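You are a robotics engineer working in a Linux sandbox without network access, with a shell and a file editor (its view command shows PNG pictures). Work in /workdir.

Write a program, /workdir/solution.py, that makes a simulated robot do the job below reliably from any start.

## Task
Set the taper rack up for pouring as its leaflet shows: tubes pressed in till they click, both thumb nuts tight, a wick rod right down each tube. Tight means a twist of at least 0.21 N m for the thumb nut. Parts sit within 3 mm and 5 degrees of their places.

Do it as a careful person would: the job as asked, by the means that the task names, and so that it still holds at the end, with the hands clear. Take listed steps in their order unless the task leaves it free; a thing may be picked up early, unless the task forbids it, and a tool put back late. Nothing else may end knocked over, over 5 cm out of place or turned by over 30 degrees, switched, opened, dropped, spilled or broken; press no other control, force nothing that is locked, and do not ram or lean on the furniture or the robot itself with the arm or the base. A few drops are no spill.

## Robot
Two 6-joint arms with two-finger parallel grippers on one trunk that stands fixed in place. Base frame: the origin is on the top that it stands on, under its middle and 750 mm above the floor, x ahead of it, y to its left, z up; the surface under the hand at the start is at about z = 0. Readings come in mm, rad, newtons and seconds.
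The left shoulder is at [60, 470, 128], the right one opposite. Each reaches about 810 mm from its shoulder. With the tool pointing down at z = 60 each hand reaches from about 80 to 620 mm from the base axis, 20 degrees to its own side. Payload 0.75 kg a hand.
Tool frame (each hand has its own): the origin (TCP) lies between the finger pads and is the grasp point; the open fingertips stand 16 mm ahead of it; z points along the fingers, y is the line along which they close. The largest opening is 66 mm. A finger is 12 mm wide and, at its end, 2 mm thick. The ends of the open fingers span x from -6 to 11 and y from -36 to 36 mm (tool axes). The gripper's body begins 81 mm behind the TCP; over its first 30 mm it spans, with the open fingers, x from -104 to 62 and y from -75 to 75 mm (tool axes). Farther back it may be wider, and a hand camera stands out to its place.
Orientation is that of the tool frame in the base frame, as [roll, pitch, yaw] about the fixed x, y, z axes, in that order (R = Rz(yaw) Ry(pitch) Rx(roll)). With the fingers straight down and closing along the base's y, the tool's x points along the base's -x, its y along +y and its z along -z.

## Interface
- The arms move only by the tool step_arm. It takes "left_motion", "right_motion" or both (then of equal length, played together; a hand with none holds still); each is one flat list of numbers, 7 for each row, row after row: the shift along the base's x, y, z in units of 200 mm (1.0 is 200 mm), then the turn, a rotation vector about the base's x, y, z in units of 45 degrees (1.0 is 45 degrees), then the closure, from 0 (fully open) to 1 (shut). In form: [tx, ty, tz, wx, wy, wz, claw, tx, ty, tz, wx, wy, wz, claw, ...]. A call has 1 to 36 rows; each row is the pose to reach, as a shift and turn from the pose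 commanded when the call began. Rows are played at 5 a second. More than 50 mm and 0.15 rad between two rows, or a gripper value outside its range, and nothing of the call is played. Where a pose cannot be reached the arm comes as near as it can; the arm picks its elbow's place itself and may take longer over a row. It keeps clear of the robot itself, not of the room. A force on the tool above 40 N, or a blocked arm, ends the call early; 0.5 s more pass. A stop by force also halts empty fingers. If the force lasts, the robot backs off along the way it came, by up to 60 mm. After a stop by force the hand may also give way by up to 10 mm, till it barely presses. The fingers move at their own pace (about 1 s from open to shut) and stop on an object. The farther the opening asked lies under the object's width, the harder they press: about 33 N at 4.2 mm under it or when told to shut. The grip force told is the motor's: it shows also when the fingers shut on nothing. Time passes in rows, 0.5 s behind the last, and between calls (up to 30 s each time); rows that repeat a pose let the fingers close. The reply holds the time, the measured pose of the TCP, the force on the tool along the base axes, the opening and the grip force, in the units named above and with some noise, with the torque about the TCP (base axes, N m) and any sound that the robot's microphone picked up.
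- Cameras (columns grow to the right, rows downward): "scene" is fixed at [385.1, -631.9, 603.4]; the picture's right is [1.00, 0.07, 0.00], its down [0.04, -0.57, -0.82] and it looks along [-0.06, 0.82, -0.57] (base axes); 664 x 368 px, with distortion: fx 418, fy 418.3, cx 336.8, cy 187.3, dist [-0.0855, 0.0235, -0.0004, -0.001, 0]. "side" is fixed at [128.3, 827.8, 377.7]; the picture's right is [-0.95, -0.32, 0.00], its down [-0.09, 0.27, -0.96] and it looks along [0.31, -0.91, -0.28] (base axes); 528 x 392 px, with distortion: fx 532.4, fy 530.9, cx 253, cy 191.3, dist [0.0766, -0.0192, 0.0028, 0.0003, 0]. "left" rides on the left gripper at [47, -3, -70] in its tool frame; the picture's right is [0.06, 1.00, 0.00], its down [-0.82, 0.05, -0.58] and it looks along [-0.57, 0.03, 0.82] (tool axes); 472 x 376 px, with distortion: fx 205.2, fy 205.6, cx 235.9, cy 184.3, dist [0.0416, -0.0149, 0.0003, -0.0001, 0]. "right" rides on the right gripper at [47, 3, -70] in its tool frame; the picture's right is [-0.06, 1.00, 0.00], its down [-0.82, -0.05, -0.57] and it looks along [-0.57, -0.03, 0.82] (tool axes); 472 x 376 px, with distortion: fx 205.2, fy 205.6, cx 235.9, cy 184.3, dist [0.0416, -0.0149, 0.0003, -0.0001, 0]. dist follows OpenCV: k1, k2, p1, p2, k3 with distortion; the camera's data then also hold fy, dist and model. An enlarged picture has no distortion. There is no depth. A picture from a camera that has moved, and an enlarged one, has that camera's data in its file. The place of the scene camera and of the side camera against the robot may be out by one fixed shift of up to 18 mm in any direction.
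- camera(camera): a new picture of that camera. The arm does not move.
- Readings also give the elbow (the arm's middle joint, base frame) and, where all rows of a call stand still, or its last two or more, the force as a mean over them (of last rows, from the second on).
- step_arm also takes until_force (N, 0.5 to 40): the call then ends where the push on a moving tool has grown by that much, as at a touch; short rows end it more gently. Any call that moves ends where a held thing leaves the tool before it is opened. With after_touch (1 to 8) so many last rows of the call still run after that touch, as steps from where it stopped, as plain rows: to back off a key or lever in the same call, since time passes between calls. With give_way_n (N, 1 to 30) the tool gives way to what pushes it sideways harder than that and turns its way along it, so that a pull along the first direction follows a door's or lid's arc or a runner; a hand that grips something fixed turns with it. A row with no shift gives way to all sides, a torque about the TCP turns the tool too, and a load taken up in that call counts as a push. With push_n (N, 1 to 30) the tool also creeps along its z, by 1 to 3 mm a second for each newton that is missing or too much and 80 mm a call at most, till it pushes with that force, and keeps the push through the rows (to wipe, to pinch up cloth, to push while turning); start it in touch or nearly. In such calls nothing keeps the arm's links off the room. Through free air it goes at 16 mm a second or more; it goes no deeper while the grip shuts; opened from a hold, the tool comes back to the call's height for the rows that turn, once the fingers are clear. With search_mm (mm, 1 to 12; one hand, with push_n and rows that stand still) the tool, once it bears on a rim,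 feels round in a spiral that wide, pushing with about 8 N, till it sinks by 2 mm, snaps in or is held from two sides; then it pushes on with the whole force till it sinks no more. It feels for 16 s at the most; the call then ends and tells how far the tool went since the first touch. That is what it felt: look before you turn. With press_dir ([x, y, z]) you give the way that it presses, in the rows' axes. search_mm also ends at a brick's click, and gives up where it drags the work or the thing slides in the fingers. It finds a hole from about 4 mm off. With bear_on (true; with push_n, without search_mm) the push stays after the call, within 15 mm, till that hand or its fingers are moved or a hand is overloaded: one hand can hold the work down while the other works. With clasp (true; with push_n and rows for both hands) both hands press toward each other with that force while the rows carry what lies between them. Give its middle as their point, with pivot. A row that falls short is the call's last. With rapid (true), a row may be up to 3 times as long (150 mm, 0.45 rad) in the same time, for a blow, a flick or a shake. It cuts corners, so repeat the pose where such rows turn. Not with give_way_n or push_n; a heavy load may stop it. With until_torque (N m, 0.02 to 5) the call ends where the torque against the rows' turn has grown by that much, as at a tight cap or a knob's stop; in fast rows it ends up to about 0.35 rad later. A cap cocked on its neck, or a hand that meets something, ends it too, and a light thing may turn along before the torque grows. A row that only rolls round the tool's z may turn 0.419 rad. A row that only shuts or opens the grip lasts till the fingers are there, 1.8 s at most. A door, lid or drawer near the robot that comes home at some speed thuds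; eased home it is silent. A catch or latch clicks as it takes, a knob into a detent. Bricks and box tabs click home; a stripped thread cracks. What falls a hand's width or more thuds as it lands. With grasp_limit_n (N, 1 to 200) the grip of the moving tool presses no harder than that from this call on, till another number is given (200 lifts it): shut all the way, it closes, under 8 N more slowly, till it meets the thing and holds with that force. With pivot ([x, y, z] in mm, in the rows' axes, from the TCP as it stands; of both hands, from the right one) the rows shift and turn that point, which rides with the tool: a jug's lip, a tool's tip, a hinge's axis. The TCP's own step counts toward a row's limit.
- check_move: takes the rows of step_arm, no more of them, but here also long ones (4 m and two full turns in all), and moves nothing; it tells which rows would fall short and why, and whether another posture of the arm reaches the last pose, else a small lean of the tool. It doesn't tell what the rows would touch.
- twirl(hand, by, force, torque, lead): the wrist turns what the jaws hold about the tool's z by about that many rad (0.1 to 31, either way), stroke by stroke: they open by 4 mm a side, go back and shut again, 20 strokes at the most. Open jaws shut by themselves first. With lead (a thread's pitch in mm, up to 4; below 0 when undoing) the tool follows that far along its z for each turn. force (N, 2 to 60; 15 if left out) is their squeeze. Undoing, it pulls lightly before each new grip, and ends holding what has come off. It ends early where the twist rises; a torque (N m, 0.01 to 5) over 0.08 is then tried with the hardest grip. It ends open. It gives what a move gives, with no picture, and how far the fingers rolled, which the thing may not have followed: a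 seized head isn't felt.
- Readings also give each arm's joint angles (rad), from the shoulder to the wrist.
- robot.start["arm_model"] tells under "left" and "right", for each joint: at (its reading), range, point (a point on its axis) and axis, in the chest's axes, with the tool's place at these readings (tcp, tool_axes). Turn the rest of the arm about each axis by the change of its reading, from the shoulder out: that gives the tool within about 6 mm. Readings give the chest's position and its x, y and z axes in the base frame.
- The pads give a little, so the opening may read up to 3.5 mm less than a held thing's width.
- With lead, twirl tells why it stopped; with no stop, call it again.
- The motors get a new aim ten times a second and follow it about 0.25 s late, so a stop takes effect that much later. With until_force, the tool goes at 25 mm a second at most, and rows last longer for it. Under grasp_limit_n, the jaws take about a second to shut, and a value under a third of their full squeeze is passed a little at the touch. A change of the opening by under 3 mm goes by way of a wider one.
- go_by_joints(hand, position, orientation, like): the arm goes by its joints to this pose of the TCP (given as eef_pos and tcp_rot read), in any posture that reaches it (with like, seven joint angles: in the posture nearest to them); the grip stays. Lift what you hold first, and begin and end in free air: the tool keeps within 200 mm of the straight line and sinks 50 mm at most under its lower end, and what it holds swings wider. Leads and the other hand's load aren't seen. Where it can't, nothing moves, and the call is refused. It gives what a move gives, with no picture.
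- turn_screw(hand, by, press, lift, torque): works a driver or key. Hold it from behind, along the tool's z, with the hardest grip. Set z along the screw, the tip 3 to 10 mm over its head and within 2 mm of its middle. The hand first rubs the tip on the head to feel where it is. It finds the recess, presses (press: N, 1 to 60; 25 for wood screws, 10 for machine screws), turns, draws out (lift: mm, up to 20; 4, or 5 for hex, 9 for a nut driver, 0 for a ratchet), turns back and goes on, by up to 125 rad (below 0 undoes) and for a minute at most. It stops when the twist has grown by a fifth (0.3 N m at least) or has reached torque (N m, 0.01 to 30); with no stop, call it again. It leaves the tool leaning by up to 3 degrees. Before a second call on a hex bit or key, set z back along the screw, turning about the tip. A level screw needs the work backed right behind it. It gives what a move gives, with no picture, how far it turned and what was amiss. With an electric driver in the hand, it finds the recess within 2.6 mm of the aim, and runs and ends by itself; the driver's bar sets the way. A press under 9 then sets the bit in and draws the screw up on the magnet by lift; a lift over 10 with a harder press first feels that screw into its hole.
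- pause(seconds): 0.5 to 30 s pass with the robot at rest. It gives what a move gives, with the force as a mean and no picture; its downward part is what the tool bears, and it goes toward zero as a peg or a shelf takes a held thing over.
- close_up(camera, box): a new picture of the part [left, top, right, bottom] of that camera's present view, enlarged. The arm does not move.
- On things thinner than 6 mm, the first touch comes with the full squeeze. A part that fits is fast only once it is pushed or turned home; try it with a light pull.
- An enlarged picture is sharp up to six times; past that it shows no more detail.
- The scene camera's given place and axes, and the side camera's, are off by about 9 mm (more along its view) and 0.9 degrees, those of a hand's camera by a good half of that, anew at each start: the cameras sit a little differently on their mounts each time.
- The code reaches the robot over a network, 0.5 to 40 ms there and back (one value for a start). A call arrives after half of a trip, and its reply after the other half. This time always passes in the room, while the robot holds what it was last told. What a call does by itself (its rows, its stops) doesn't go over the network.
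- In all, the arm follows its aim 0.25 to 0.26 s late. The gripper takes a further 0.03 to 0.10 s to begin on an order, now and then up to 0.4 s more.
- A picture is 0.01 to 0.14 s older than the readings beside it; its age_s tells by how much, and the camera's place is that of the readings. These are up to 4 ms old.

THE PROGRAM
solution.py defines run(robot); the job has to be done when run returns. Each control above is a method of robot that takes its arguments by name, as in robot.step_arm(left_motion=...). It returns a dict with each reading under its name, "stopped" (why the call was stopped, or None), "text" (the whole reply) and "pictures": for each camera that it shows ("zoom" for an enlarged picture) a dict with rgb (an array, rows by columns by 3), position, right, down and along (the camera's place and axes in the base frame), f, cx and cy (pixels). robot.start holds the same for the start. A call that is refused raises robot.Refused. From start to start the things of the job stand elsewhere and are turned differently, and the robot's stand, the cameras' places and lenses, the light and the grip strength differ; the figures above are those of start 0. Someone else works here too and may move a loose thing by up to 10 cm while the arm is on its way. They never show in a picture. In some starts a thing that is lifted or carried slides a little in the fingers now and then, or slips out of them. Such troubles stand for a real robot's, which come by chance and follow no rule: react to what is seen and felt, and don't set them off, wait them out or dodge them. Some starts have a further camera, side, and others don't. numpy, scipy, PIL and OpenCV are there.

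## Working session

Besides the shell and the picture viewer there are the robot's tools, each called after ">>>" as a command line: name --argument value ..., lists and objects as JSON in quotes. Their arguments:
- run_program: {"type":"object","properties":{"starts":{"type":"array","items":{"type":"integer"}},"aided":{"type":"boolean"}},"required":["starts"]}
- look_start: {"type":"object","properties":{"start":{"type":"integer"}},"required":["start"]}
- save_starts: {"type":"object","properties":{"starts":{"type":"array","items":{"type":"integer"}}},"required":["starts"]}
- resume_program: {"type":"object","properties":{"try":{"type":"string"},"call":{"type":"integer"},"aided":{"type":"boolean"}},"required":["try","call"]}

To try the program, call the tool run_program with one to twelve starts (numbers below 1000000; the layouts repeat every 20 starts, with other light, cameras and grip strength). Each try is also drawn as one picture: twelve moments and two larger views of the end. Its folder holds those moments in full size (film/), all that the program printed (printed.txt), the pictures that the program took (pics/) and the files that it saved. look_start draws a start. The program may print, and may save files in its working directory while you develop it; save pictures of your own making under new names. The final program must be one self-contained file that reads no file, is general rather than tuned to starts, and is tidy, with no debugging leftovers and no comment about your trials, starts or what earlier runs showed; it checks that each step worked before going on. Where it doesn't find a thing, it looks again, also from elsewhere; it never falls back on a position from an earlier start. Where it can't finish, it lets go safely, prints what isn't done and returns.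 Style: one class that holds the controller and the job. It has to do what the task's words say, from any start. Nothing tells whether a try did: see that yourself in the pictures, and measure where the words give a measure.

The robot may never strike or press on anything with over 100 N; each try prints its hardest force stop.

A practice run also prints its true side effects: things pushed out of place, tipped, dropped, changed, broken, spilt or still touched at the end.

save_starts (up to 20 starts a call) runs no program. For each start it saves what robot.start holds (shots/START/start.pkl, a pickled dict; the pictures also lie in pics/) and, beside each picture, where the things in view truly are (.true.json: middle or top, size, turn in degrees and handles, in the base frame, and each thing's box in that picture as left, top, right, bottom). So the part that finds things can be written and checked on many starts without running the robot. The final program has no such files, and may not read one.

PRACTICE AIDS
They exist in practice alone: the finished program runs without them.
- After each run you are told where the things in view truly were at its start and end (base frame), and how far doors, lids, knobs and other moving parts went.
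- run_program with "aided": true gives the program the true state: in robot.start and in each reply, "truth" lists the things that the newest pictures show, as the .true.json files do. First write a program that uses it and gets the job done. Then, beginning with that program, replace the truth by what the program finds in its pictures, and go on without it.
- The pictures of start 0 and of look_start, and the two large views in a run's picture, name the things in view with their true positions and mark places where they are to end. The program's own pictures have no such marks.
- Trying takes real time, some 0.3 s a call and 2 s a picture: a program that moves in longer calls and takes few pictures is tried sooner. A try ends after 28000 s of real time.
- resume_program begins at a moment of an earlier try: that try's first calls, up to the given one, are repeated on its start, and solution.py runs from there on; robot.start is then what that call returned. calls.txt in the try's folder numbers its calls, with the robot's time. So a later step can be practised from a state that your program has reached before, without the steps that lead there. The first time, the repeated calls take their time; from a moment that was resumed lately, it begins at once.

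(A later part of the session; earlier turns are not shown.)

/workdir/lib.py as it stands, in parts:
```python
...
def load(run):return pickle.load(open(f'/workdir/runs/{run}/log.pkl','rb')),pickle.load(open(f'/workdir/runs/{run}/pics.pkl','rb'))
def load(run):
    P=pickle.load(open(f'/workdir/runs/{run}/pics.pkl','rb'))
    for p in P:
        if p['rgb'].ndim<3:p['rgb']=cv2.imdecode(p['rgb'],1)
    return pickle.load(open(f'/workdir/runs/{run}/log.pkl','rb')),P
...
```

>>> run_program --starts '[52,18,2]' --aided true

```text
start 52: the program ran to its end; ended at 636 s after 346 calls; force stops 0; side effects: tr nut1 is still touched; picture: runs/030_start52/film.png
truly, at the start (base frame, mm): rack base middle [421.0, 88.0, 59.0], turned 122.0 degrees; wick rod middle [459.0, -163.0, 71.0], turned 78.0 degrees; wick rod middle [471.0, -109.0, 71.0], turned 78.0 degrees; wick rod middle [418.0, -95.0, 71.0], turned 78.0 degrees; wick rod middle [404.0, -150.0, 71.0], turned 78.0 degrees; pouring trough middle [274.0, 129.0, 10.0], turned 94.0 degrees; mould tube middle [404.0, 289.0, 59.0], turned 78.0 degrees; mould tube middle [416.0, 344.0, 59.0], turned 78.0 degrees; mould tube middle [361.0, 356.0, 59.0], turned 78.0 degrees; mould tube middle [349.0, 301.0, 59.0], turned 78.0 degrees; thumb nut middle [126.0, 146.0, 8.0], turned -152.0 degrees; thumb nut middle [181.0, -114.0, 8.0], turned 81.0 degrees; rod block middle [438.0, -129.0, 20.0], turned -102.0 degrees; tube block middle [383.0, 322.0, 11.0], turned -102.0 degrees; taper rack leaflet middle [641.0, 3.0, 133.0], turned -88.0 degrees; lantern post middle [410.0, -380.0, 69.0], turned -90.0 degrees
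truly, at the end (base frame, mm): rack base middle [306.0, 88.0, 59.0], turned 67.0 degrees; wick rod middle [459.0, -163.0, 71.0], turned 78.0 degrees; wick rod middle [471.0, -109.0, 71.0], turned 78.0 degrees; wick rod middle [418.0, -95.0, 71.0], turned 78.0 degrees; wick rod middle [404.0, -150.0, 71.0], turned 78.0 degrees; pouring trough middle [306.0, 89.0, 108.0], turned 68.0 degrees; mould tube middle [404.0, 289.0, 59.0], turned 78.0 degrees; mould tube middle [416.0, 344.0, 59.0], turned 78.0 degrees; mould tube middle [361.0, 356.0, 59.0], turned 78.0 degrees; mould tube middle [349.0, 301.0, 59.0], turned 78.0 degrees; thumb nut middle [350.0, 194.0, 114.0], turned -122.0 degrees; thumb nut middle [261.0, -18.0, 125.0], turned -65.0 degrees; rod block middle [438.0, -129.0, 20.0], turned -102.0 degrees; tube block middle [383.0, 322.0, 11.0], turned -102.0 degrees; taper rack leaflet middle [641.0, 3.0, 133.0], turned -88.0 degrees; lantern post middle [410.0, -380.0, 69.0], turned -90.0 degrees
RuntimeError('the nut does not go on its stud') | wall 987 clock 636 | latched | 0 | Trying again: the rack was not where it had been seen. | refused the robot refused a call: row 1 steps farther than a row can; nothing moved | refused the robot refused a call: row 1 steps farther than a row can; nothing moved | clock: 553.0 left_eef_pos: [364.3, 205.4, 125.8] left_tcp_rot: [3.134, -0.014, 0.614] left_ft_force: [1.5, -0.5, 0.3] left_mean force: [0.82, -0.64, 0.26] left_moment: [0.07, -0.02, 0.02] left_finger_gap: 42.0 left_gripper_force: 0.0 left_joint angles: [0.723, 0.185, 0.0, 1.679, -0.014, 1.267, -1.801] left_elbow: [146.3, 394.4, 410.2] right_eef_pos: [295.3, -406.8, 286.1] right_tcp_rot: [-3.054, - | Trying again: the nut does not go on its stud. | Trying again: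 the nut does not go on its stud. | Traceback (most recent call last): | RuntimeError: the nut does not go on its stud | The above exception was the direct cause of the following exception: | Traceback (most recent call last): | RuntimeError: the nut does not go on its stud

start 18: the program ran to its end; ended at 1260 s after 666 calls; force stops 0; side effects: none; picture: runs/030_start18/film.png
truly, at the start (base frame, mm): rack base middle [342.0, 112.0, 59.0], turned -82.0 degrees; wick rod middle [437.0, -128.0, 71.0], turned 93.0 degrees; wick rod middle [434.0, -72.0, 71.0], turned 93.0 degrees; wick rod middle [379.0, -73.0, 71.0], turned 93.0 degrees; wick rod middle [381.0, -130.0, 71.0], turned 93.0 degrees; pouring trough middle [145.0, -23.0, 10.0], turned 100.0 degrees; mould tube middle [412.0, 333.0, 59.0], turned 90.0 degrees; mould tube middle [412.0, 389.0, 59.0], turned 90.0 degrees; mould tube middle [356.0, 389.0, 59.0], turned 90.0 degrees; mould tube middle [356.0, 333.0, 59.0], turned 90.0 degrees; thumb nut middle [204.0, 221.0, 8.0], turned -168.0 degrees; thumb nut middle [232.0, 32.0, 8.0], turned 103.0 degrees; lantern post middle [420.0, -390.0, 69.0], turned -90.0 degrees; lantern post middle [360.0, -390.0, 69.0], turned -90.0 degrees; lantern post middle [420.0, -330.0, 69.0], turned -90.0 degrees; lantern post middle [360.0, -330.0, 69.0], turned -90.0 degrees
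truly, at the end (base frame, mm): rack base middle [327.0, 104.0, 59.0], turned -94.0 degrees; wick rod middle [437.0, -128.0, 71.0], turned 93.0 degrees; wick rod middle [434.0, -72.0, 71.0], turned 93.0 degrees; wick rod middle [379.0, -73.0, 71.0], turned 93.0 degrees; wick rod middle [381.0, -130.0, 71.0], turned 93.0 degrees; pouring trough middle [327.0, 105.0, 108.0], turned 86.0 degrees; mould tube middle [412.0, 333.0, 59.0], turned 90.0 degrees; mould tube middle [412.0, 389.0, 59.0], turned 90.0 degrees; mould tube middle [356.0, 389.0, 59.0], turned 90.0 degrees; mould tube middle [356.0, 333.0, 59.0], turned 90.0 degrees; thumb nut middle [334.0, 219.0, 114.0], turned -141.0 degrees; thumb nut middle [319.0, -11.0, 114.0], turned -79.0 degrees; rod block middle [408.0, -101.0, 20.0], turned -87.0 degrees; tube block middle [384.0, 361.0, 11.0], turned -90.0 degrees; taper rack leaflet middle [579.0, 139.0, 133.0], turned -89.0 degrees; lantern post middle [360.0, -330.0, 69.0], turned -90.0 degrees
ok | wall 2066 clock 1260 | latched | 0 | refused the robot refused a call: row 1 steps farther than a row can; nothing moved | refused the robot refused a call: row 1 steps farther than a row can; nothing moved | clock: 483.2 left_eef_pos: [337.7, 245.1, 123.3] left_tcp_rot: [-3.112, -0.038, 0.871] left_ft_force: [0.9, -1.1, 0.9] left_mean force: [0.51, -0.22, 0.43] left_moment: [0.01, 0.07, 0.01] left_finger_gap: 40.9 left_gripper_force: 0.1 left_joint angles: [0.702, 0.07, 0.0, 1.841, -0.042, 1.26, -1.555] left_elbow: [120.5, 414.2, 423.6] right_eef_pos: [283.7, -397.2, 288.6] right_tcp_rot: [3.112, -0.0 | clock: 884.0 left_eef_pos: [290.4, 403.8, 285.2] left_tcp_rot: [3.086, -0.039, 2.767] left_ft_force: [-1.1, 0.0, -0.9] left_mean force: [-0.05, -0.12, 0.04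] left_moment: [0.0, 0.0, 0.0] left_finger_gap: 44.1 left_gripper_force: 0.0 left_joint angles: [0.328, -0.354, 0.0, 1.744, -0.059, 1.789, -0.061] left_elbow: [17.4, 484.5, 428.5] right_eef_pos: [306.8, -30.7, 124.3] right_tcp_rot: [-3.121, 0.06 | Trying again: the nut does not sit on the trough. | Trying again: the hand met something in its way. | clock: 1256.4 left_eef_pos: [290.4, 403.8, 285.2] left_tcp_rot: [3.086, -0.039, 2.767] left_ft_force: [0.0, 0.3, -1.5] left_moment: [0.01, 0.03, -0.04] left_finger_gap: 44.1 left_gripper_force: 0.0 left_joint angles: [0.328, -0.354, 0.0, 1.744, -0.059, 1.789, -0.061] left_elbow: [14.0, 485.4, 430.1] right_eef_pos: [326.6, 5.9, 124.8] right_tcp_rot: [-3.14, 0.005, 1.298] right_ft_force: [0.5, 1.0,

start 2: the program ran to its end; ended at 579 s after 311 calls; force stops 1, the hardest at 40 N; side effects: tr trough is still touched; tr nut0 is still touched; picture: runs/030_start2/film.png
truly, at the start (base frame, mm): rack base middle [360.0, 52.0, 59.0], turned -77.0 degrees; wick rod middle [476.0, -222.0, 71.0], turned 90.0 degrees; wick rod middle [476.0, -166.0, 71.0], turned 90.0 degrees; wick rod middle [421.0, -164.0, 71.0], turned 90.0 degrees; wick rod middle [420.0, -221.0, 71.0], turned 90.0 degrees; pouring trough middle [159.0, 161.0, 10.0], turned 112.0 degrees; mould tube middle [465.0, 306.0, 59.0], turned 95.0 degrees; mould tube middle [461.0, 361.0, 59.0], turned 95.0 degrees; mould tube middle [405.0, 357.0, 59.0], turned 95.0 degrees; mould tube middle [409.0, 301.0, 59.0], turned 95.0 degrees; thumb nut middle [265.0, 188.0, 8.0], turned -164.0 degrees; thumb nut middle [227.0, -1.0, 8.0], turned -90.0 degrees; rod block middle [449.0, -193.0, 20.0], turned -90.0 degrees; tube block middle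 [435.0, 331.0, 11.0], turned -85.0 degrees; taper rack leaflet middle [631.0, 34.0, 133.0], turned -86.0 degrees; lantern post middle [410.0, -380.0, 69.0], turned -90.0 degrees
truly, at the end (base frame, mm): rack base middle [351.0, 48.0, 60.0], turned -80.0 degrees; wick rod middle [476.0, -222.0, 71.0], turned 90.0 degrees; wick rod middle [476.0, -166.0, 71.0], turned 90.0 degrees; wick rod middle [421.0, -164.0, 71.0], turned 90.0 degrees; wick rod middle [420.0, -221.0, 71.0], turned 90.0 degrees; pouring trough middle [348.0, 48.0, 109.0], turned 100.0 degrees; mould tube middle [465.0, 306.0, 59.0], turned 95.0 degrees; mould tube middle [461.0, 361.0, 59.0], turned 95.0 degrees; mould tube middle [405.0, 357.0, 59.0], turned 95.0 degrees; mould tube middle [409.0, 301.0, 59.0], turned 95.0 degrees; thumb nut middle [368.0, -66.0, 120.0], turned -120.0 degrees; thumb nut middle [327.0, 161.0, 115.0], turned -65.0 degrees; rod block middle [449.0, -193.0, 20.0], turned -90.0 degrees; taper rack leaflet middle [631.0, 34.0, 133.0], turned -86.0 degrees; tube block middle [435.0, 331.0, 11.0], turned -85.0 degrees; lantern post middle [410.0, -380.0, 69.0], turned -90.0 degrees
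RuntimeError('the nut is not between the fingers') | wall 888 clock 579 | latched | 0 | refused the robot refused a call: row 1 steps farther than a row can; nothing moved | refused the robot refused a call: row 1 steps farther than a row can; nothing moved | clock: 393.6 left_eef_pos: [333.6, 166.6, 123.3] left_tcp_rot: [3.105, -0.045, 1.377] left_ft_force: [1.0, -0.7, 0.1] left_mean force: [1.16, -0.96, -0.29] left_moment: [0.06, -0.01, 0.0] left_finger_gap: 41.6 left_gripper_force: 0.1 left_joint angles: [0.866, 0.211, 0.0, 1.653, -0.061, 1.279, -0.883] left_elbow: [139.9, 376.8, 410.3] right_eef_pos: [284.0, -396.4, 294.3] right_tcp_rot: [3.11, -0. | Trying again: the hand met something in its way. | Trying again: the nut is not between the fingers. | Traceback (most recent call last): | RuntimeError: the nut is not between the fingers | The above exception was the direct cause of the following exception: | Traceback (most recent call last): | RuntimeError: the nut is not between the fingers
```

```bash
cd /workdir; cat runs/030_start52/out.txt | grep -v "  spot\|lift 45\|TRUE [twmp]" | sed -n '/^#39/,$p' | cut -c1-170 | head -150
```

```text
(no output)
```

```bash
cd /workdir && cat runs/030_start2/out.txt | grep -v "  spot\|lift 45\|TRUE [twmp]" | sed -n '/set_nut/,$p' | cut -c1-150 | head -150
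```

```text
#59 t116 ===== set_nut
#62 t118 locate left nut True 0.80 [224.04  -5.42  -2.27] moved [-0.03  0.05 -2.39 -4.09  0.08 -0.12]
#68 t129   settle 3 [0.77 0.07 0.78] stretch 518 tilt 0
#70 t133   grasp miss [ 0.47  0.04  0.03 -0.28  0.5  -2.09] held [-0.84 -0.03 19.6 ]
#76 t142 locate left rack True 0.77 [358.98  48.77 103.77] moved [ 0.07  0.03  0.05 -0.26 -2.47 -0.05]
#77 t142   load 0.75 [ 1.8   0.58 -0.   -0.02  0.29 -1.84] tip [-0.58  0.05 21.44] lean 1.5
#80 t151   settle 2 [ 0.56 -0.    0.46] stretch 462 tilt 1
#81 t154    step_arm STOP stopped in row 13 (left hand): until_force HEARD None
#81 t154   sink (14, 6, 0.8) [-0.23 -0.13 -8.98] F [ 0.7 -0.3 -3.9] latched 0
      TRUE rack base [359.0, 52.0, 59.0] -77.0 0 [0.0, 118.0]
#83 t157    stroke 2.0 roll -50 [-77.0, -116.0] F [ 3.1 -1.5 -3.9] M [-0.03  0.06  0.06] gap 26.7
#85 t160   over stud [ 0.9   1.38 10.13]
#87 t165   settle 2 [-0.28 -0.28 -0.34] stretch 457 tilt 0
#89 t170    stroke 5.6 roll -160 [-77.0, -73.0] F [0.2 0.5 1. ] M [-0.07 -0.05  0.07] gap 26.5
#91 t175   over stud [-0.41  1.89 -3.62]
#94 t181   settle 3 [ 0.64 -0.   -0.35] stretch 457 tilt 0
#96 t186    stroke 5.6 roll -160 [-77.0, -34.0] F [ 1.1 -1.7  1. ] M [ 0.   -0.05  0.03] gap 27.4
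#98 t191   over stud [ 0.49  1.82 -3.24]
#100 t195   settle 2 [-0.27  0.17  0.36] stretch 457 tilt 0
#102 t200    stroke 5.6 roll -160 [-77.0, 18.0] F [0.3 0.1 0.1] M [-0.03 -0.08  0.04] gap 26.9
#104 t205   over stud [ 1.47  0.99 -3.21]
#106 t209   settle 2 [ 0.24 -0.31  1.35] stretch 457 tilt 0
#108 t214    stroke 5.6 roll -160 [-77.0, 58.0] F [-0.5 -1.3  3.5] M [0.05 0.06 0.08] gap 27.0
#110 t219   over stud [ 0.56 -0.09 -2.54]
#113 t225   settle 3 [-0.08 -0.08 -0.96] stretch 457 tilt 0
#115 t231    stroke 5.6 roll -160 [-77.0, 107.0] F [-0.9  0.4  4.3] M [-0.03  0.    0.03] gap 26.9
#117 t235   over stud [ 1.34 -0.37 -3.24]
#121 t244   settle 4 [-0.22 -0.18  0.57] stretch 457 tilt 0
#123 t249    stroke 5.6 roll -160 [-77.0, 148.0] F [ 0.7 -1.2  2.3] M [-0.04  0.02  0.02] gap 27.2
#125 t253   over stud [ 0.67 -0.61 -1.43]
#127 t260    step_arm STOP stopped in row 11 (left hand): the torque grew by the amount asked HEARD None
#127 t260    stroke 5.6 roll -76 [-77.0, -44.0] F [-0.8  2.6  1. ] M [-0.01 -0.09 -0.08] gap 26.9
#133 t270 locate left rack True 0.75 [360.78  48.55 103.85] moved [ 0.55  0.05 -0.07 -0.8   0.34  0.27]
seat nut 115 [ 0.3  0.4 -3.8]
#135 t270   over stud [  8.71 -15.03  69.98]
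#139 t281   settle 3 [ 0.3  -0.28  0.43] stretch 459 tilt 0
#139 t281   over stud [-0.34 -2.83  0.45]
  > slow roll 16.1 Mz 0.09 gap 26.8 grip 24.9 z 123.3 [(-53.0, 114.0)] [-77.0]  
#143 t286   over stud [ 0.08 -1.69 -1.8 ]
  > fast roll 14.2 Mz 0.04 gap 27.1 grip 24.3 z 123.0 [(-53.0, 114.0)] [-77.0]  
#147 t291   over stud [ 0.77 -2.3  -1.99]
  > fast roll 14.1 Mz 0.03 gap 26.8 grip 24.6 z 122.6 [(-53.0, 114.0)] [-77.0]  
#151 t295   over stud [ 0.54 -2.29 -2.3 ]
  > fast roll 14.0 Mz 0.05 gap 27.2 grip 24.5 z 121.9 [(-53.0, 114.0)] [-77.0]  
#155 t300   over stud [ 1.08 -2.31 -3.  ]
#157 t304   settle 2 [ 0.19 -0.37 -0.59] stretch 459 tilt 0
  > fast3 roll -9.0 Mz 0.13 gap 27.2 grip 25.0 z 122.2 [(-53.0, 114.0)] [-77.0]  
#161 t309   over stud [-0.98  1.33 -3.85]
#163 t313   settle 2 [-0.31  0.14  0.72] stretch 459 tilt 0
  > fast3 roll -10.0 Mz 0.17 gap 27.6 grip 24.5 z 123.4 [(-54.0, 114.0)] [-77.0]  
#167 t318   over stud [ 1.55 -1.44 -1.72]
#169 t322   settle 2 [ 0.41 -0.33 -1.33] stretch 459 tilt 0
  > fast3 roll -10.1 Mz 0.08 gap 27.4 grip 24.7 z 122.9 [(-54.0, 114.0)] [-77.0]  
#173 t327   over stud [ 0.01 -2.58 -2.74]
#175 t332   settle 2 [ 0.   -0.42  0.24] stretch 459 tilt 0
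  > rapid roll 9.8 Mz 0.19 gap 26.7 grip 25.3 z 123.8 [(-54.0, 114.0)] [-77.0]  
#179 t336   over stud [-0.48 -0.23 -2.24]
#182 t343   settle 3 [-0.25  0.07 -1.53] stretch 459 tilt 0
refused the robot refused a call: row 1 steps farther than a row can; nothing moved
#186 t346   over stud [ 0.98 -1.14 -3.81]
#191 t357   settle 5 [-0.67  0.07  0.08] stretch 459 tilt 0
refused the robot refused a call: row 1 steps farther than a row can; nothing moved
#195 t360   over stud [-0.17 -0.85 -0.54]
#197 t364   settle 2 [0.43 0.34 0.86] stretch 459 tilt 0
  > undo roll 91.2 Mz -0.11 gap 26.5 grip 25.8 z 125.0 [(-34.0, 114.0)] [-77.0]  
  > undo roll 102.9 Mz -0.04 gap 26.5 grip 25.3 z 124.9 [(-22.0, 114.0)] [-77.0]  
  > undo roll 114.4 Mz -0.05 gap 26.5 grip 24.9 z 124.8 [(-10.0, 114.0)] [-77.0]  
  > redo roll 110.0 Mz 0.05 gap 26.5 grip 24.7 z 124.8 [(-15.0, 114.0)] [-77.0]  
  > redo roll 104.2 Mz 0.02 gap 26.5 grip 25.0 z 124.8 [(-20.0, 114.0)] [-77.0]  
  > redo roll 98.5 Mz 0.01 gap 26.5 grip 25.3 z 124.8 [(-26.0, 114.0)] [-77.0]  
  > redo roll 93.2 Mz 0.07 gap 26.5 grip 25.4 z 124.7 [(-31.0, 114.0)] [-77.0]  
  > redo roll 87.6 Mz 0.09 gap 26.5 grip 24.5 z 124.7 [(-37.0, 114.0)] [-77.0]  
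  > redo roll 82.3 Mz 0.15 gap 26.5 grip 24.8 z 124.8 [(-42.0, 114.0)] [-77.0]  
  > redo roll 76.8 Mz 0.23 gap 26.5 grip 25.1 z 124.8 [(-46.0, 114.0)] [-77.0]  
  > redo roll 71.6 Mz 0.3 gap 26.5 grip 25.0 z 124.7 [(-50.0, 114.0)] [-77.0]  
  > redo roll 66.2 Mz 0.36 gap 26.3 grip 24.9 z 124.6 [(-53.0, 114.0)] [-77.0]  
#211 t384   over stud [ 1.37 -2.78 -0.74]
clock: 393.6 left_eef_pos: [333.6, 166.6, 123.3] left_tcp_rot: [3.105, -0.045, 1.377] left_ft_force: [1.0, -0.7, 0.1] left_mean force: [1.16, -0.96, -
  > twirl roll -50.6 Mz 0.0 gap 41.6 grip 0.1 z 123.3 [(-62.0, 114.0)] [-77.0]  
seat nut 115 [0.1 0.7 0.1]
#217 t397 ===== set_nut
#220 t401 locate left nut True 0.80 [263.29 183.46   0.14] moved [-0.01 -0.02  0.13  0.51 -0.35 -0.02]
#225 t409   settle 1 [-0.29 -0.65 -1.04] stretch 287 tilt 30
#227 t413   grasp miss [ 0.26 -0.09  0.09 -0.06 -0.31  1.58] held [11.32 -0.11 18.27]
#228 t415   set_down left [230.25 -47.49  21.54] [ 0.16 -0.48 -0.86]
#234 t432   settle 3 [ 0.58 -0.34  0.11] stretch 451 tilt 30
#235 t436    step_arm STOP stopped in row 15 (left hand): until_force HEARD None
#235 t436   sink (28, 5) [  0.66  -0.4  -15.44] F [-0.3  0.6 -0.3] latched 0
#237 t439   down at [231.21 -47.88  -0.28] [0.01 0.01 1.  ]
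#242 t448 locate right nut True 0.78 [232.72 -48.29  -0.  ] moved [ 0.04  0.    0.02  1.87 -0.16  0.16]
#246 t455   settle 1 [-0.22 -0.47 -1.19] stretch 473 tilt 0
#248 t458   grasp miss [ 0.13  0.22 -0.45  0.48 -0.67  0.81] held [-0.25 -0.04 20.19]
#254 t466 locate right rack True 0.80 [359.86  49.28 103.88] moved [0.78 0.05 0.49 0.38 4.9  1.57]
#255 t466   load 0.70 [-2.58  0.31 -0.   -0.06 -0.52 -1.28] tip [ 0.27 -0.1  21.48] lean 2.7
#261 t482   settle 5 [ 0.62  0.28 -0.07] stretch 558 tilt 2
#262 t484    step_arm STOP stopped in row 12 (right hand): until_force HEARD None
#262 t484   sink (14, 6, 0.8) [-1.14 -0.37 -8.4 ] F [-4.5 -5.1 -2.2] latched 0
#264 t487    stroke 2.0 roll 152 [-77.0, -27.0] F [-4.6 -3.4 -1.8] M [ 0.1  -0.03  0.02] gap 26.6
#266 t491   over stud [-0.63  0.2  12.44]
Trying again: the hand met something in its way.
#269 t496 ===== set_nut
#275 t507 locate right rack True 0.71 [360.4   50.14 103.99] moved [ 0.37 -0.07  0.2   0.71  0.98  0.78]
seat nut -115 [0.1 0.7 4.4]
#277 t507   over stud [ -7.51 -12.64  76.84]
#281 t518   settle 3 [ 0.38 -0.63  1.98] stretch 560 tilt 0
#283 t522    stroke 2.0 roll 151 [-77.0, -144.0] F [-0.1 -1.7  0.8] M [0.1  0.08 0.02] gap 24.6
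#285 t527   over stud [-1.05 -0.71 -2.77]
#288 t533   settle 3 [ 0.13 -0.38 -1.01] stretch 560 tilt 0
#290 t538    stroke 5.6 roll 160 [-77.0, -95.0] F [1.8 5.5 2.7] M [0.1  0.15 0.1 ] gap 24.7
      TRUE rack base [351.0, 50.0, 62.0] -77.0 8 [0.0, 125.0]
#292 t543    step_arm STOP stopped in row 14 (right hand): the force on the tool passed its limit at 40 N (the readings are from after the stop) HEARD
#292 t543   over stud [-0.49 -4.69 -4.06]
#295 t550   settle 3 [0.37 0.21 1.79] stretch 560 tilt 0
#297 t555    stroke 5.0 roll 159 [-77.0, -25.0] F [6.1 8.2 1.3] M [ 0.16 -0.29  0.11] gap 23.9
Trying again: the nut is not between the fingers.
      TRUE rack base [354.0, 49.0, 59.0] -80.0 0 [0.0, 118.0]
#299 t557 ===== set_nut
#303 t564 locate right rack True 0.70 [354.87  47.64 100.85] moved [-0.18 -0.17 -3.07 -0.69  6.37  1.6 ]
seat nut -115 [ 0.  -0.8  1.5]
#305 t564   over stud [ -3.78 -28.54  90.34]
#309 t575   settle 3 [-0.41  0.01 -0.86] stretch 550 tilt 0
      TRUE rack base [351.0, 48.0, 60.0] -80.0 3 [0.0, 121.0]
#311 t579    stroke 2.0 roll 151 [-80.0, -119.0] F [3.  9.1 2.7] M [ 0.06 -0.04  0.14] gap 22.8
Traceback (most recent call last):
  File "solution.py", line 1874, in persist
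    return step()
  File "solution.py", line 1981, in wrapped
    return step()
  File "solution.py", line 1807, in set_nut
    self.run_down(arm, x, self.resume_nut(arm, x) if x in self.nuts_on else self.start_nut(arm, x))
    ~~~~~~~~~~~~~^^^^^^^^^^^^^^^^^^^^^^^^^^^^^^^^^^^^^^^^^^^^^^^^^^^^^^^^^^^^^^^^^^^^^^^^^^^^^^^^^^
  File "solution.py", line 1779, in run_down
    while not self.stroke(arm, angle, 10, **({'until_torque': 0.1} if bottom < PLATE_TOP + 2 else {})):
              ~~~~~~~~~~~^^^^^^^^^^^^^^^^^^^^^^^^^^^^^^^^^^^^^^^^^^^^^^^^^^^^^^^^^^^^^^^^^^^^^^^^^^^^^
  File "solution.py", line 1772, in stroke
    self.check_nut_grip(arm)
    ~~~~~~~~~~~~~~~~~~~^^^^^
  File "solution.py", line 1765, in check_nut_grip
    raise RuntimeError('the nut is not between the fingers')
RuntimeError: the nut is not between the fingers

The above exception was the direct cause of the following exception:

Traceback (most recent call last):
  File "solution.py", line 2002, in run
    try: res=experiment(s) or res
             ~~~~~~~~~~^^^
  File "solution.py", line 2039, in experiment
    s.persist(s.set_nut,3);s.persist(s.set_nut,3)
                           ~~~~~~~~~^^^^^^^^^^^^^
```

```bash
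cd /workdir && cat runs/030_start52/out.txt | grep -v "  spot\|lift 45\|TRUE [twmp]\|over stud\|settle" | sed -n '8,$p' | cut -c1-150 | head -100; python3 - <<'EOF'
import pickle
for run in ('030_start52','030_start18','030_start2'):
    for l in pickle.load(open(f'runs/{run}/log.pkl','rb')):
        if l['name']=='twirl':print(run,l['n'],{k:v for k,v in l['r'].items() if not k.startswith(('left_','right_','chest','truth','text'))}, l['r']['text'][-300:].replace('\n',' | '))
EOF
```

```text
#37 t62 locate left rack True 0.84 [418.28  91.17 121.21] moved [ 0.05 -0.09 -0.18 -1.95 -0.18  0.89]
#47 t84   grasp miss [-0.06  0.2  -0.18  2.34  2.18 -2.45] held [119.97  20.07 -19.02]
      TRUE rack base [391.0, 85.0, 59.0] 109.0 0 [0.0, 118.0]
      TRUE rack base [373.0, 74.0, 59.0] 100.0 0 [0.0, 118.0]
      TRUE rack base [364.0, 64.0, 59.0] 94.0 0 [0.0, 118.0]
      TRUE rack base [363.0, 64.0, 59.0] 94.0 0 [0.0, 118.0]
      TRUE rack base [357.0, 62.0, 59.0] 91.0 0 [0.0, 118.0]
#56 t106 locate left rack True 0.80 [355.85  65.46  90.57] moved [ 0.14 -0.06 -3.55 -5.86  8.06  0.62]
#56 t106 ===== set_trough
#59 t109 locate left trough True 0.85 [271.64 131.96  93.45] moved [-0.04 -0.06  0.05  0.21 -0.07 -0.22]
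#66 t125   grasp miss [-0.05  0.32  0.29 -0.37 -1.48 -0.95] held [ 1.34  0.19 19.82]
#71 t133 locate left rack True 0.81 [355.78  65.07  90.51] moved [-0.03 -0.   -0.05 -0.29  0.03  0.17]
#71 t133   load 0.69 [0.01 0.2  0.13 0.62 0.18 0.75] tip [ 1.96  0.01 19.06] lean -0.0
#78 t154   sink (18, 6) [  0.89  -0.02 -18.57] F [ 0.1 -0.9  0.3] latched 0
seat trough 0 [-0.8 -0.5 -0.2]
#82 t157 ===== set_nut
#85 t160 locate left nut True 0.71 [125.44 148.75  -0.26] moved [-0.01 -0.02 -0.26  0.88  0.31 -0.11]
#91 t171   grasp miss [-0.21 -0.21  0.47 -0.12  0.53  0.28] held [-0.42 -0.07 20.53]
#97 t179 locate left rack True 0.74 [354.45  64.79  90.96] moved [ 0.18  0.04  0.07 -0.04  2.76  0.67]
#98 t179   load 0.68 [ 0.16 -0.28  0.    0.22 -0.25  0.08] tip [-0.71  0.1  20.45] lean 0.4
#106 t200    step_arm STOP stopped in row 16 (left hand): until_force HEARD None
#106 t200   sink (14, 6, 0.8) [ 0.4   1.27 -8.36] F [-0.8  0.6  1.5] latched 0
#108 t203    stroke 2.0 roll -70 [91.0, 172.0] F [ 2.3 -0.7 -4.4] M [ 0.04 -0.01  0.04] gap 26.7
#115 t219    stroke 5.6 roll -160 [91.0, -147.0] F [ 2.8 -0.5  1.9] M [0.16 0.06 0.04] gap 25.8
#121 t233    stroke 5.6 roll -160 [91.0, -98.0] F [ 0.8 -0.6  0.5] M [ 0.04 -0.08 -0.01] gap 26.8
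      TRUE rack base [309.0, 81.0, 59.0] 63.0 0 [0.0, 118.0]
#125 t243    step_arm STOP stopped in row 14 (left hand): the arm was blocked (hand on something outside) HEARD None
#125 t243    stroke 5.6 roll -110 [63.0, -8.0] F [0.2 5.3 0.9] M [-0.64 -0.13 -1.39] gap 25.9
      TRUE rack base [306.0, 88.0, 59.0] 67.0 0 [0.0, 118.0]
#131 t258 locate left rack False 0.20 [354.45  64.79  90.96] moved [-0.1  -0.03 -0.28  1.81 -0.53 -0.21]
#134 t262 locate left rack False 0.22 [354.45  64.79  90.96] moved [ 0.01 -0.01 -0.09 -0.15 -0.46  0.25]
#140 t273 locate left rack True 0.70 [302.89  91.44  67.07] moved [ -0.28  -0.01   1.03   4.06 -11.52  -0.33]
#143 t275 locate left rack True 0.70 [303.48  91.6   67.03] moved [ 0.04  0.02 -0.04  0.32 -0.35 -0.04]
Trying again: the rack was not where it had been seen.
#144 t278 ===== set_nut
#148 t280 locate left rack True 0.69 [302.03  91.68  67.39] moved [-0.28 -0.11  0.11  0.18  1.15  0.03]
seat nut 115 [-0.2 -0.8  1.1]
#158 t299    stroke 2.0 roll -95 [67.0, -110.0] F [ 1.9 -2.7 -0.1] M [-0.01  0.05  0.04] gap 27.5
#168 t321    stroke 5.6 roll -160 [68.0, -66.0] F [-1.3  0.3  2.3] M [-0.15 -0.07  0.06] gap 26.9
#176 t339    stroke 5.6 roll -160 [68.0, -28.0] F [0.5 0.6 2.3] M [-0.06  0.05  0.05] gap 27.4
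#185 t360    stroke 5.6 roll -160 [68.0, 24.0] F [-1.   3.   2.3] M [-0.03 -0.12  0.03] gap 26.9
#191 t373    step_arm STOP stopped in row 9 (left hand): the torque grew by the amount asked HEARD None
#191 t373    stroke 5.6 roll -5 [68.0, -107.0] F [-4.2  3.2  0.2] M [-0.01 -0.08 -0.09] gap 26.8
#197 t378 locate left rack True 0.74 [302.63  92.47  67.38] moved [-0.15  0.03  0.    0.96 -0.8   0.5 ]
seat nut 115 [-0.8 -0.7 -3.1]
  > slow roll -26.2 Mz 0.03 gap 26.8 grip 21.7 z 124.4 [(-116.0, 114.0)] [68.0]  
  > fast roll -27.4 Mz 0.06 gap 26.6 grip 21.5 z 124.6 [(-116.0, 114.0)] [68.0]  
  > fast roll -27.8 Mz 0.07 gap 26.6 grip 21.8 z 123.2 [(-116.0, 114.0)] [68.0]  
      TRUE rack base [307.0, 88.0, 60.0] 67.0 2 [0.0, 120.0]
  > fast roll -27.6 Mz 0.18 gap 26.2 grip 22.1 z 124.0 [(-120.0, 115.0)] [67.0]  
  > fast3 roll -52.2 Mz 0.08 gap 27.0 grip 21.6 z 123.0 [(-120.0, 114.0)] [67.0]  
  > fast3 roll -52.4 Mz 0.11 gap 27.5 grip 21.7 z 125.3 [(-120.0, 114.0)] [67.0]  
  > fast3 roll -53.5 Mz 0.03 gap 27.4 grip 22.0 z 123.9 [(-120.0, 114.0)] [67.0]  
  > rapid roll -32.5 Mz 0.12 gap 26.3 grip 22.4 z 123.0 [(-120.0, 114.0)] [67.0]  
      TRUE rack base [306.0, 89.0, 59.0] 67.0 0 [0.0, 118.0]
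refused the robot refused a call: row 1 steps farther than a row can; nothing moved
refused the robot refused a call: row 1 steps farther than a row can; nothing moved
      TRUE rack base [306.0, 88.0, 59.0] 67.0 1 [0.0, 119.0]
  > undo roll 49.1 Mz -0.13 gap 26.3 grip 21.8 z 124.2 [(-120.0, 114.0)] [67.0]  
      TRUE rack base [307.0, 88.0, 60.0] 67.0 1 [0.0, 119.0]
  > undo roll 61.0 Mz -0.06 gap 25.3 grip 22.3 z 124.0 [(-120.0, 114.0)] [67.0]  
  > undo roll 72.3 Mz -0.11 gap 25.3 grip 22.4 z 123.9 [(-109.0, 114.0)] [67.0]  
  > redo roll 69.2 Mz 0.17 gap 25.2 grip 22.0 z 123.9 [(-109.0, 114.0)] [67.0]  
      TRUE rack base [307.0, 88.0, 59.0] 67.0 1 [0.0, 119.0]
  > redo roll 64.3 Mz 0.3 gap 25.2 grip 21.8 z 124.0 [(-114.0, 114.0)] [67.0]  
  > redo roll 58.9 Mz 0.43 gap 25.2 grip 21.9 z 124.2 [(-118.0, 114.0)] [67.0]  
  > redo roll 50.2 Mz -0.02 gap 24.2 grip 21.2 z 124.1 [(-121.0, 115.0)] [67.0]  
      TRUE rack base [308.0, 88.0, 60.0] 67.0 2 [0.0, 120.0]
  > redo roll 45.3 Mz 0.04 gap 23.3 grip 22.2 z 124.5 [(-121.0, 115.0)] [67.0]  
      TRUE rack base [309.0, 87.0, 60.0] 67.0 3 [0.0, 121.0]
  > redo roll 40.6 Mz 0.23 gap 22.6 grip 22.0 z 124.7 [(-121.0, 115.0)] [67.0]  
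      TRUE rack base [310.0, 86.0, 61.0] 67.0 5 [0.0, 122.0]
  > redo roll 32.8 Mz -0.08 gap 18.5 grip 22.1 z 125.2 [(-121.0, 116.0)] [67.0]  
      TRUE rack base [311.0, 86.0, 61.0] 67.0 5 [0.0, 123.0]
  > redo roll 28.9 Mz 0.18 gap 17.5 grip 22.3 z 125.5 [(-120.0, 116.0)] [67.0]  
      TRUE rack base [312.0, 86.0, 62.0] 67.0 6 [0.0, 123.0]
  > redo roll 23.0 Mz 0.16 gap 14.2 grip 22.1 z 126.2 [(-118.0, 116.0)] [67.0]  
#296 t553    twirl STOP it turns too hard, or the strokes slip, at about 0.36 N m HEARD None
clock: 553.0 left_eef_pos: [364.3, 205.4, 125.8] left_tcp_rot: [3.134, -0.014, 0.614] left_ft_force: [1.5, -0.5, 0.3] left_mean force: [0.82, -0.64, 0
  > twirl roll -103.2 Mz 0.02 gap 42.0 grip 0.0 z 125.8 [(-122.0, 114.0)] [67.0] it turns too hard, or the strokes slip, at about 0.36 N m 
seat nut 115 [-1.2 -1.4  0.2]
#301 t557 ===== set_nut
#305 t566 locate right nut True 0.81 [ 179.83 -110.99    1.8 ] moved [-0.01 -0.04 -0.24 -0.34  0.37 -0.2 ]
#313 t581   grasp miss [-0.28  0.33  0.03 -1.   -0.23 -1.08] held [-0.37 -0.18 19.05]
#319 t592 locate right rack True 0.76 [303.86  93.79  67.28] moved [-0.13  0.1  -0.4   1.01 -1.5   0.61]
#320 t592   load 0.71 [-0.36  0.1   0.   -0.47  0.36  0.3 ] tip [-0.91  0.05 18.75] lean 0.4
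#324 t603    step_arm STOP stopped in row 9 (right hand): until_force HEARD None
#324 t603   sink (14, 6, 0.8) [-0.52 -1.17 -4.49] F [-0.8 -3.3 -2. ] latched 0
Trying again: the nut does not go on its stud.
#325 t604 ===== set_nut
#329 t606 locate right rack True 0.75 [304.36  94.16  67.19] moved [ 0.07  0.21 -0.07 -0.46 -0.05 -0.16]
#330 t606   load 0.74 [ 0.17 -0.12  0.    0.02  0.06 -0.04] tip [-0.95  0.01 18.8 ] lean 0.3
#334 t618    step_arm STOP stopped in row 11 (right hand): until_force HEARD None
#334 t618   sink (14, 6, 0.8) [-0.21 -0.77 -1.59] F [-2.3 -5.  -2.3] latched 0
Trying again: the nut does not go on its stud.
#335 t619 ===== set_nut
#339 t621 locate right rack True 0.77 [304.54  94.32  67.15] moved [-0.03  0.08 -0.05 -0.23 -0.22  0.31]
#340 t621   load 0.74 [-0.09  0.12  0.   -0.02 -0.05  0.06] tip [-0.91  0.05 18.74] lean 0.3
#346 t636    step_arm STOP stopped in row 10 (right hand): until_force HEARD None
#346 t636   sink (14, 6, 0.8) [-0.83 -2.08 -6.45] F [-1.6 -4.3 -1.4] latched 0
030_start52 296 {'stopped': 'it turns too hard, or the strokes slip, at about 0.36 N m', 'clock': 553.0, 'stops so far': 1, 'fingers rolled': 1.658, 'strokes': 3} : [0.333, -0.37, 0.0, 1.754, -0.087, 1.752, -0.105] | right_elbow: [10.0, -486.3, 428.5] | chest position: [0.1, 0.1, 127.9] | chest axes: [[1.0, 0.0, 0.0], [0.0, 1.0, 0.0], [0.0, 0.0, 1.0]] | stops so far: 1 | fingers rolled: 1.658 | strokes: 3 | stopped: it turns too hard, or the strokes slip, at about 0.36 N m
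030_start18 255 {'stopped': 'it turns too hard, or the strokes slip, at about 0.35 N m', 'clock': 483.2, 'fingers rolled': 1.414, 'strokes': 3} right_joint angles: [0.291, -0.38, 0.0, 1.752, 0.028, 1.784, -0.08] | right_elbow: [4.9, -486.6, 427.7] | chest position: [0.0, -0.0, 128.1] | chest axes: [[1.0, 0.0, 0.0], [0.0, 1.0, 0.0], [0.0, 0.0, 1.0]] | fingers rolled: 1.414 | strokes: 3 | stopped: it turns too hard, or the strokes slip, at about 0.35 N m
030_start18 452 {'stopped': 'the grip shut on nothing', 'clock': 884.0, 'fingers rolled': 1.571, 'strokes': 2}  0.1 | right_gripper_force: 12.2 | right_joint angles: [1.054, 0.595, 0.0, 1.042, 0.012, 1.569, 2.995] | right_elbow: [167.8, -282.4, 343.1] | chest position: [0.0, -0.0, 128.1] | chest axes: [[1.0, 0.0, 0.0], [0.0, 1.0, 0.0], [0.0, 0.0, 1.0]] | fingers rolled: 1.571 | strokes: 2 | stopped: the grip shut on nothing
030_start18 661 {'stopped': 'the grip shut on nothing', 'clock': 1256.4, 'fingers rolled': 1.065, 'strokes': 2} ap: 0.1 | right_gripper_force: 18.1 | right_joint angles: [1.059, 0.745, 0.0, 0.771, 0.0, 1.63, 2.902] | right_elbow: [184.3, -251.8, 308.3] | chest position: [0.0, -0.0, 128.1] | chest axes: [[1.0, 0.0, 0.0], [0.0, 1.0, 0.0], [0.0, 0.0, 1.0]] | fingers rolled: 1.065 | strokes: 2 | stopped: the grip shut on nothing
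030_start2 212 {'stopped': None, 'clock': 393.6, 'fingers rolled': 2.007, 'strokes': 2} .02, -0.03, 0.01] | right_finger_gap: 65.9 | right_gripper_force: 0.2 | right_joint angles: [0.291, -0.38, 0.0, 1.733, 0.031, 1.794, -0.045] | right_elbow: [6.0, -487.2, 427.7] | chest position: [0.0, -0.2, 127.9] | chest axes: [[1.0, 0.0, 0.0], [0.0, 1.0, 0.0], [0.0, 0.0, 1.0]] | fingers rolled: 2.007 | strokes: 2
```

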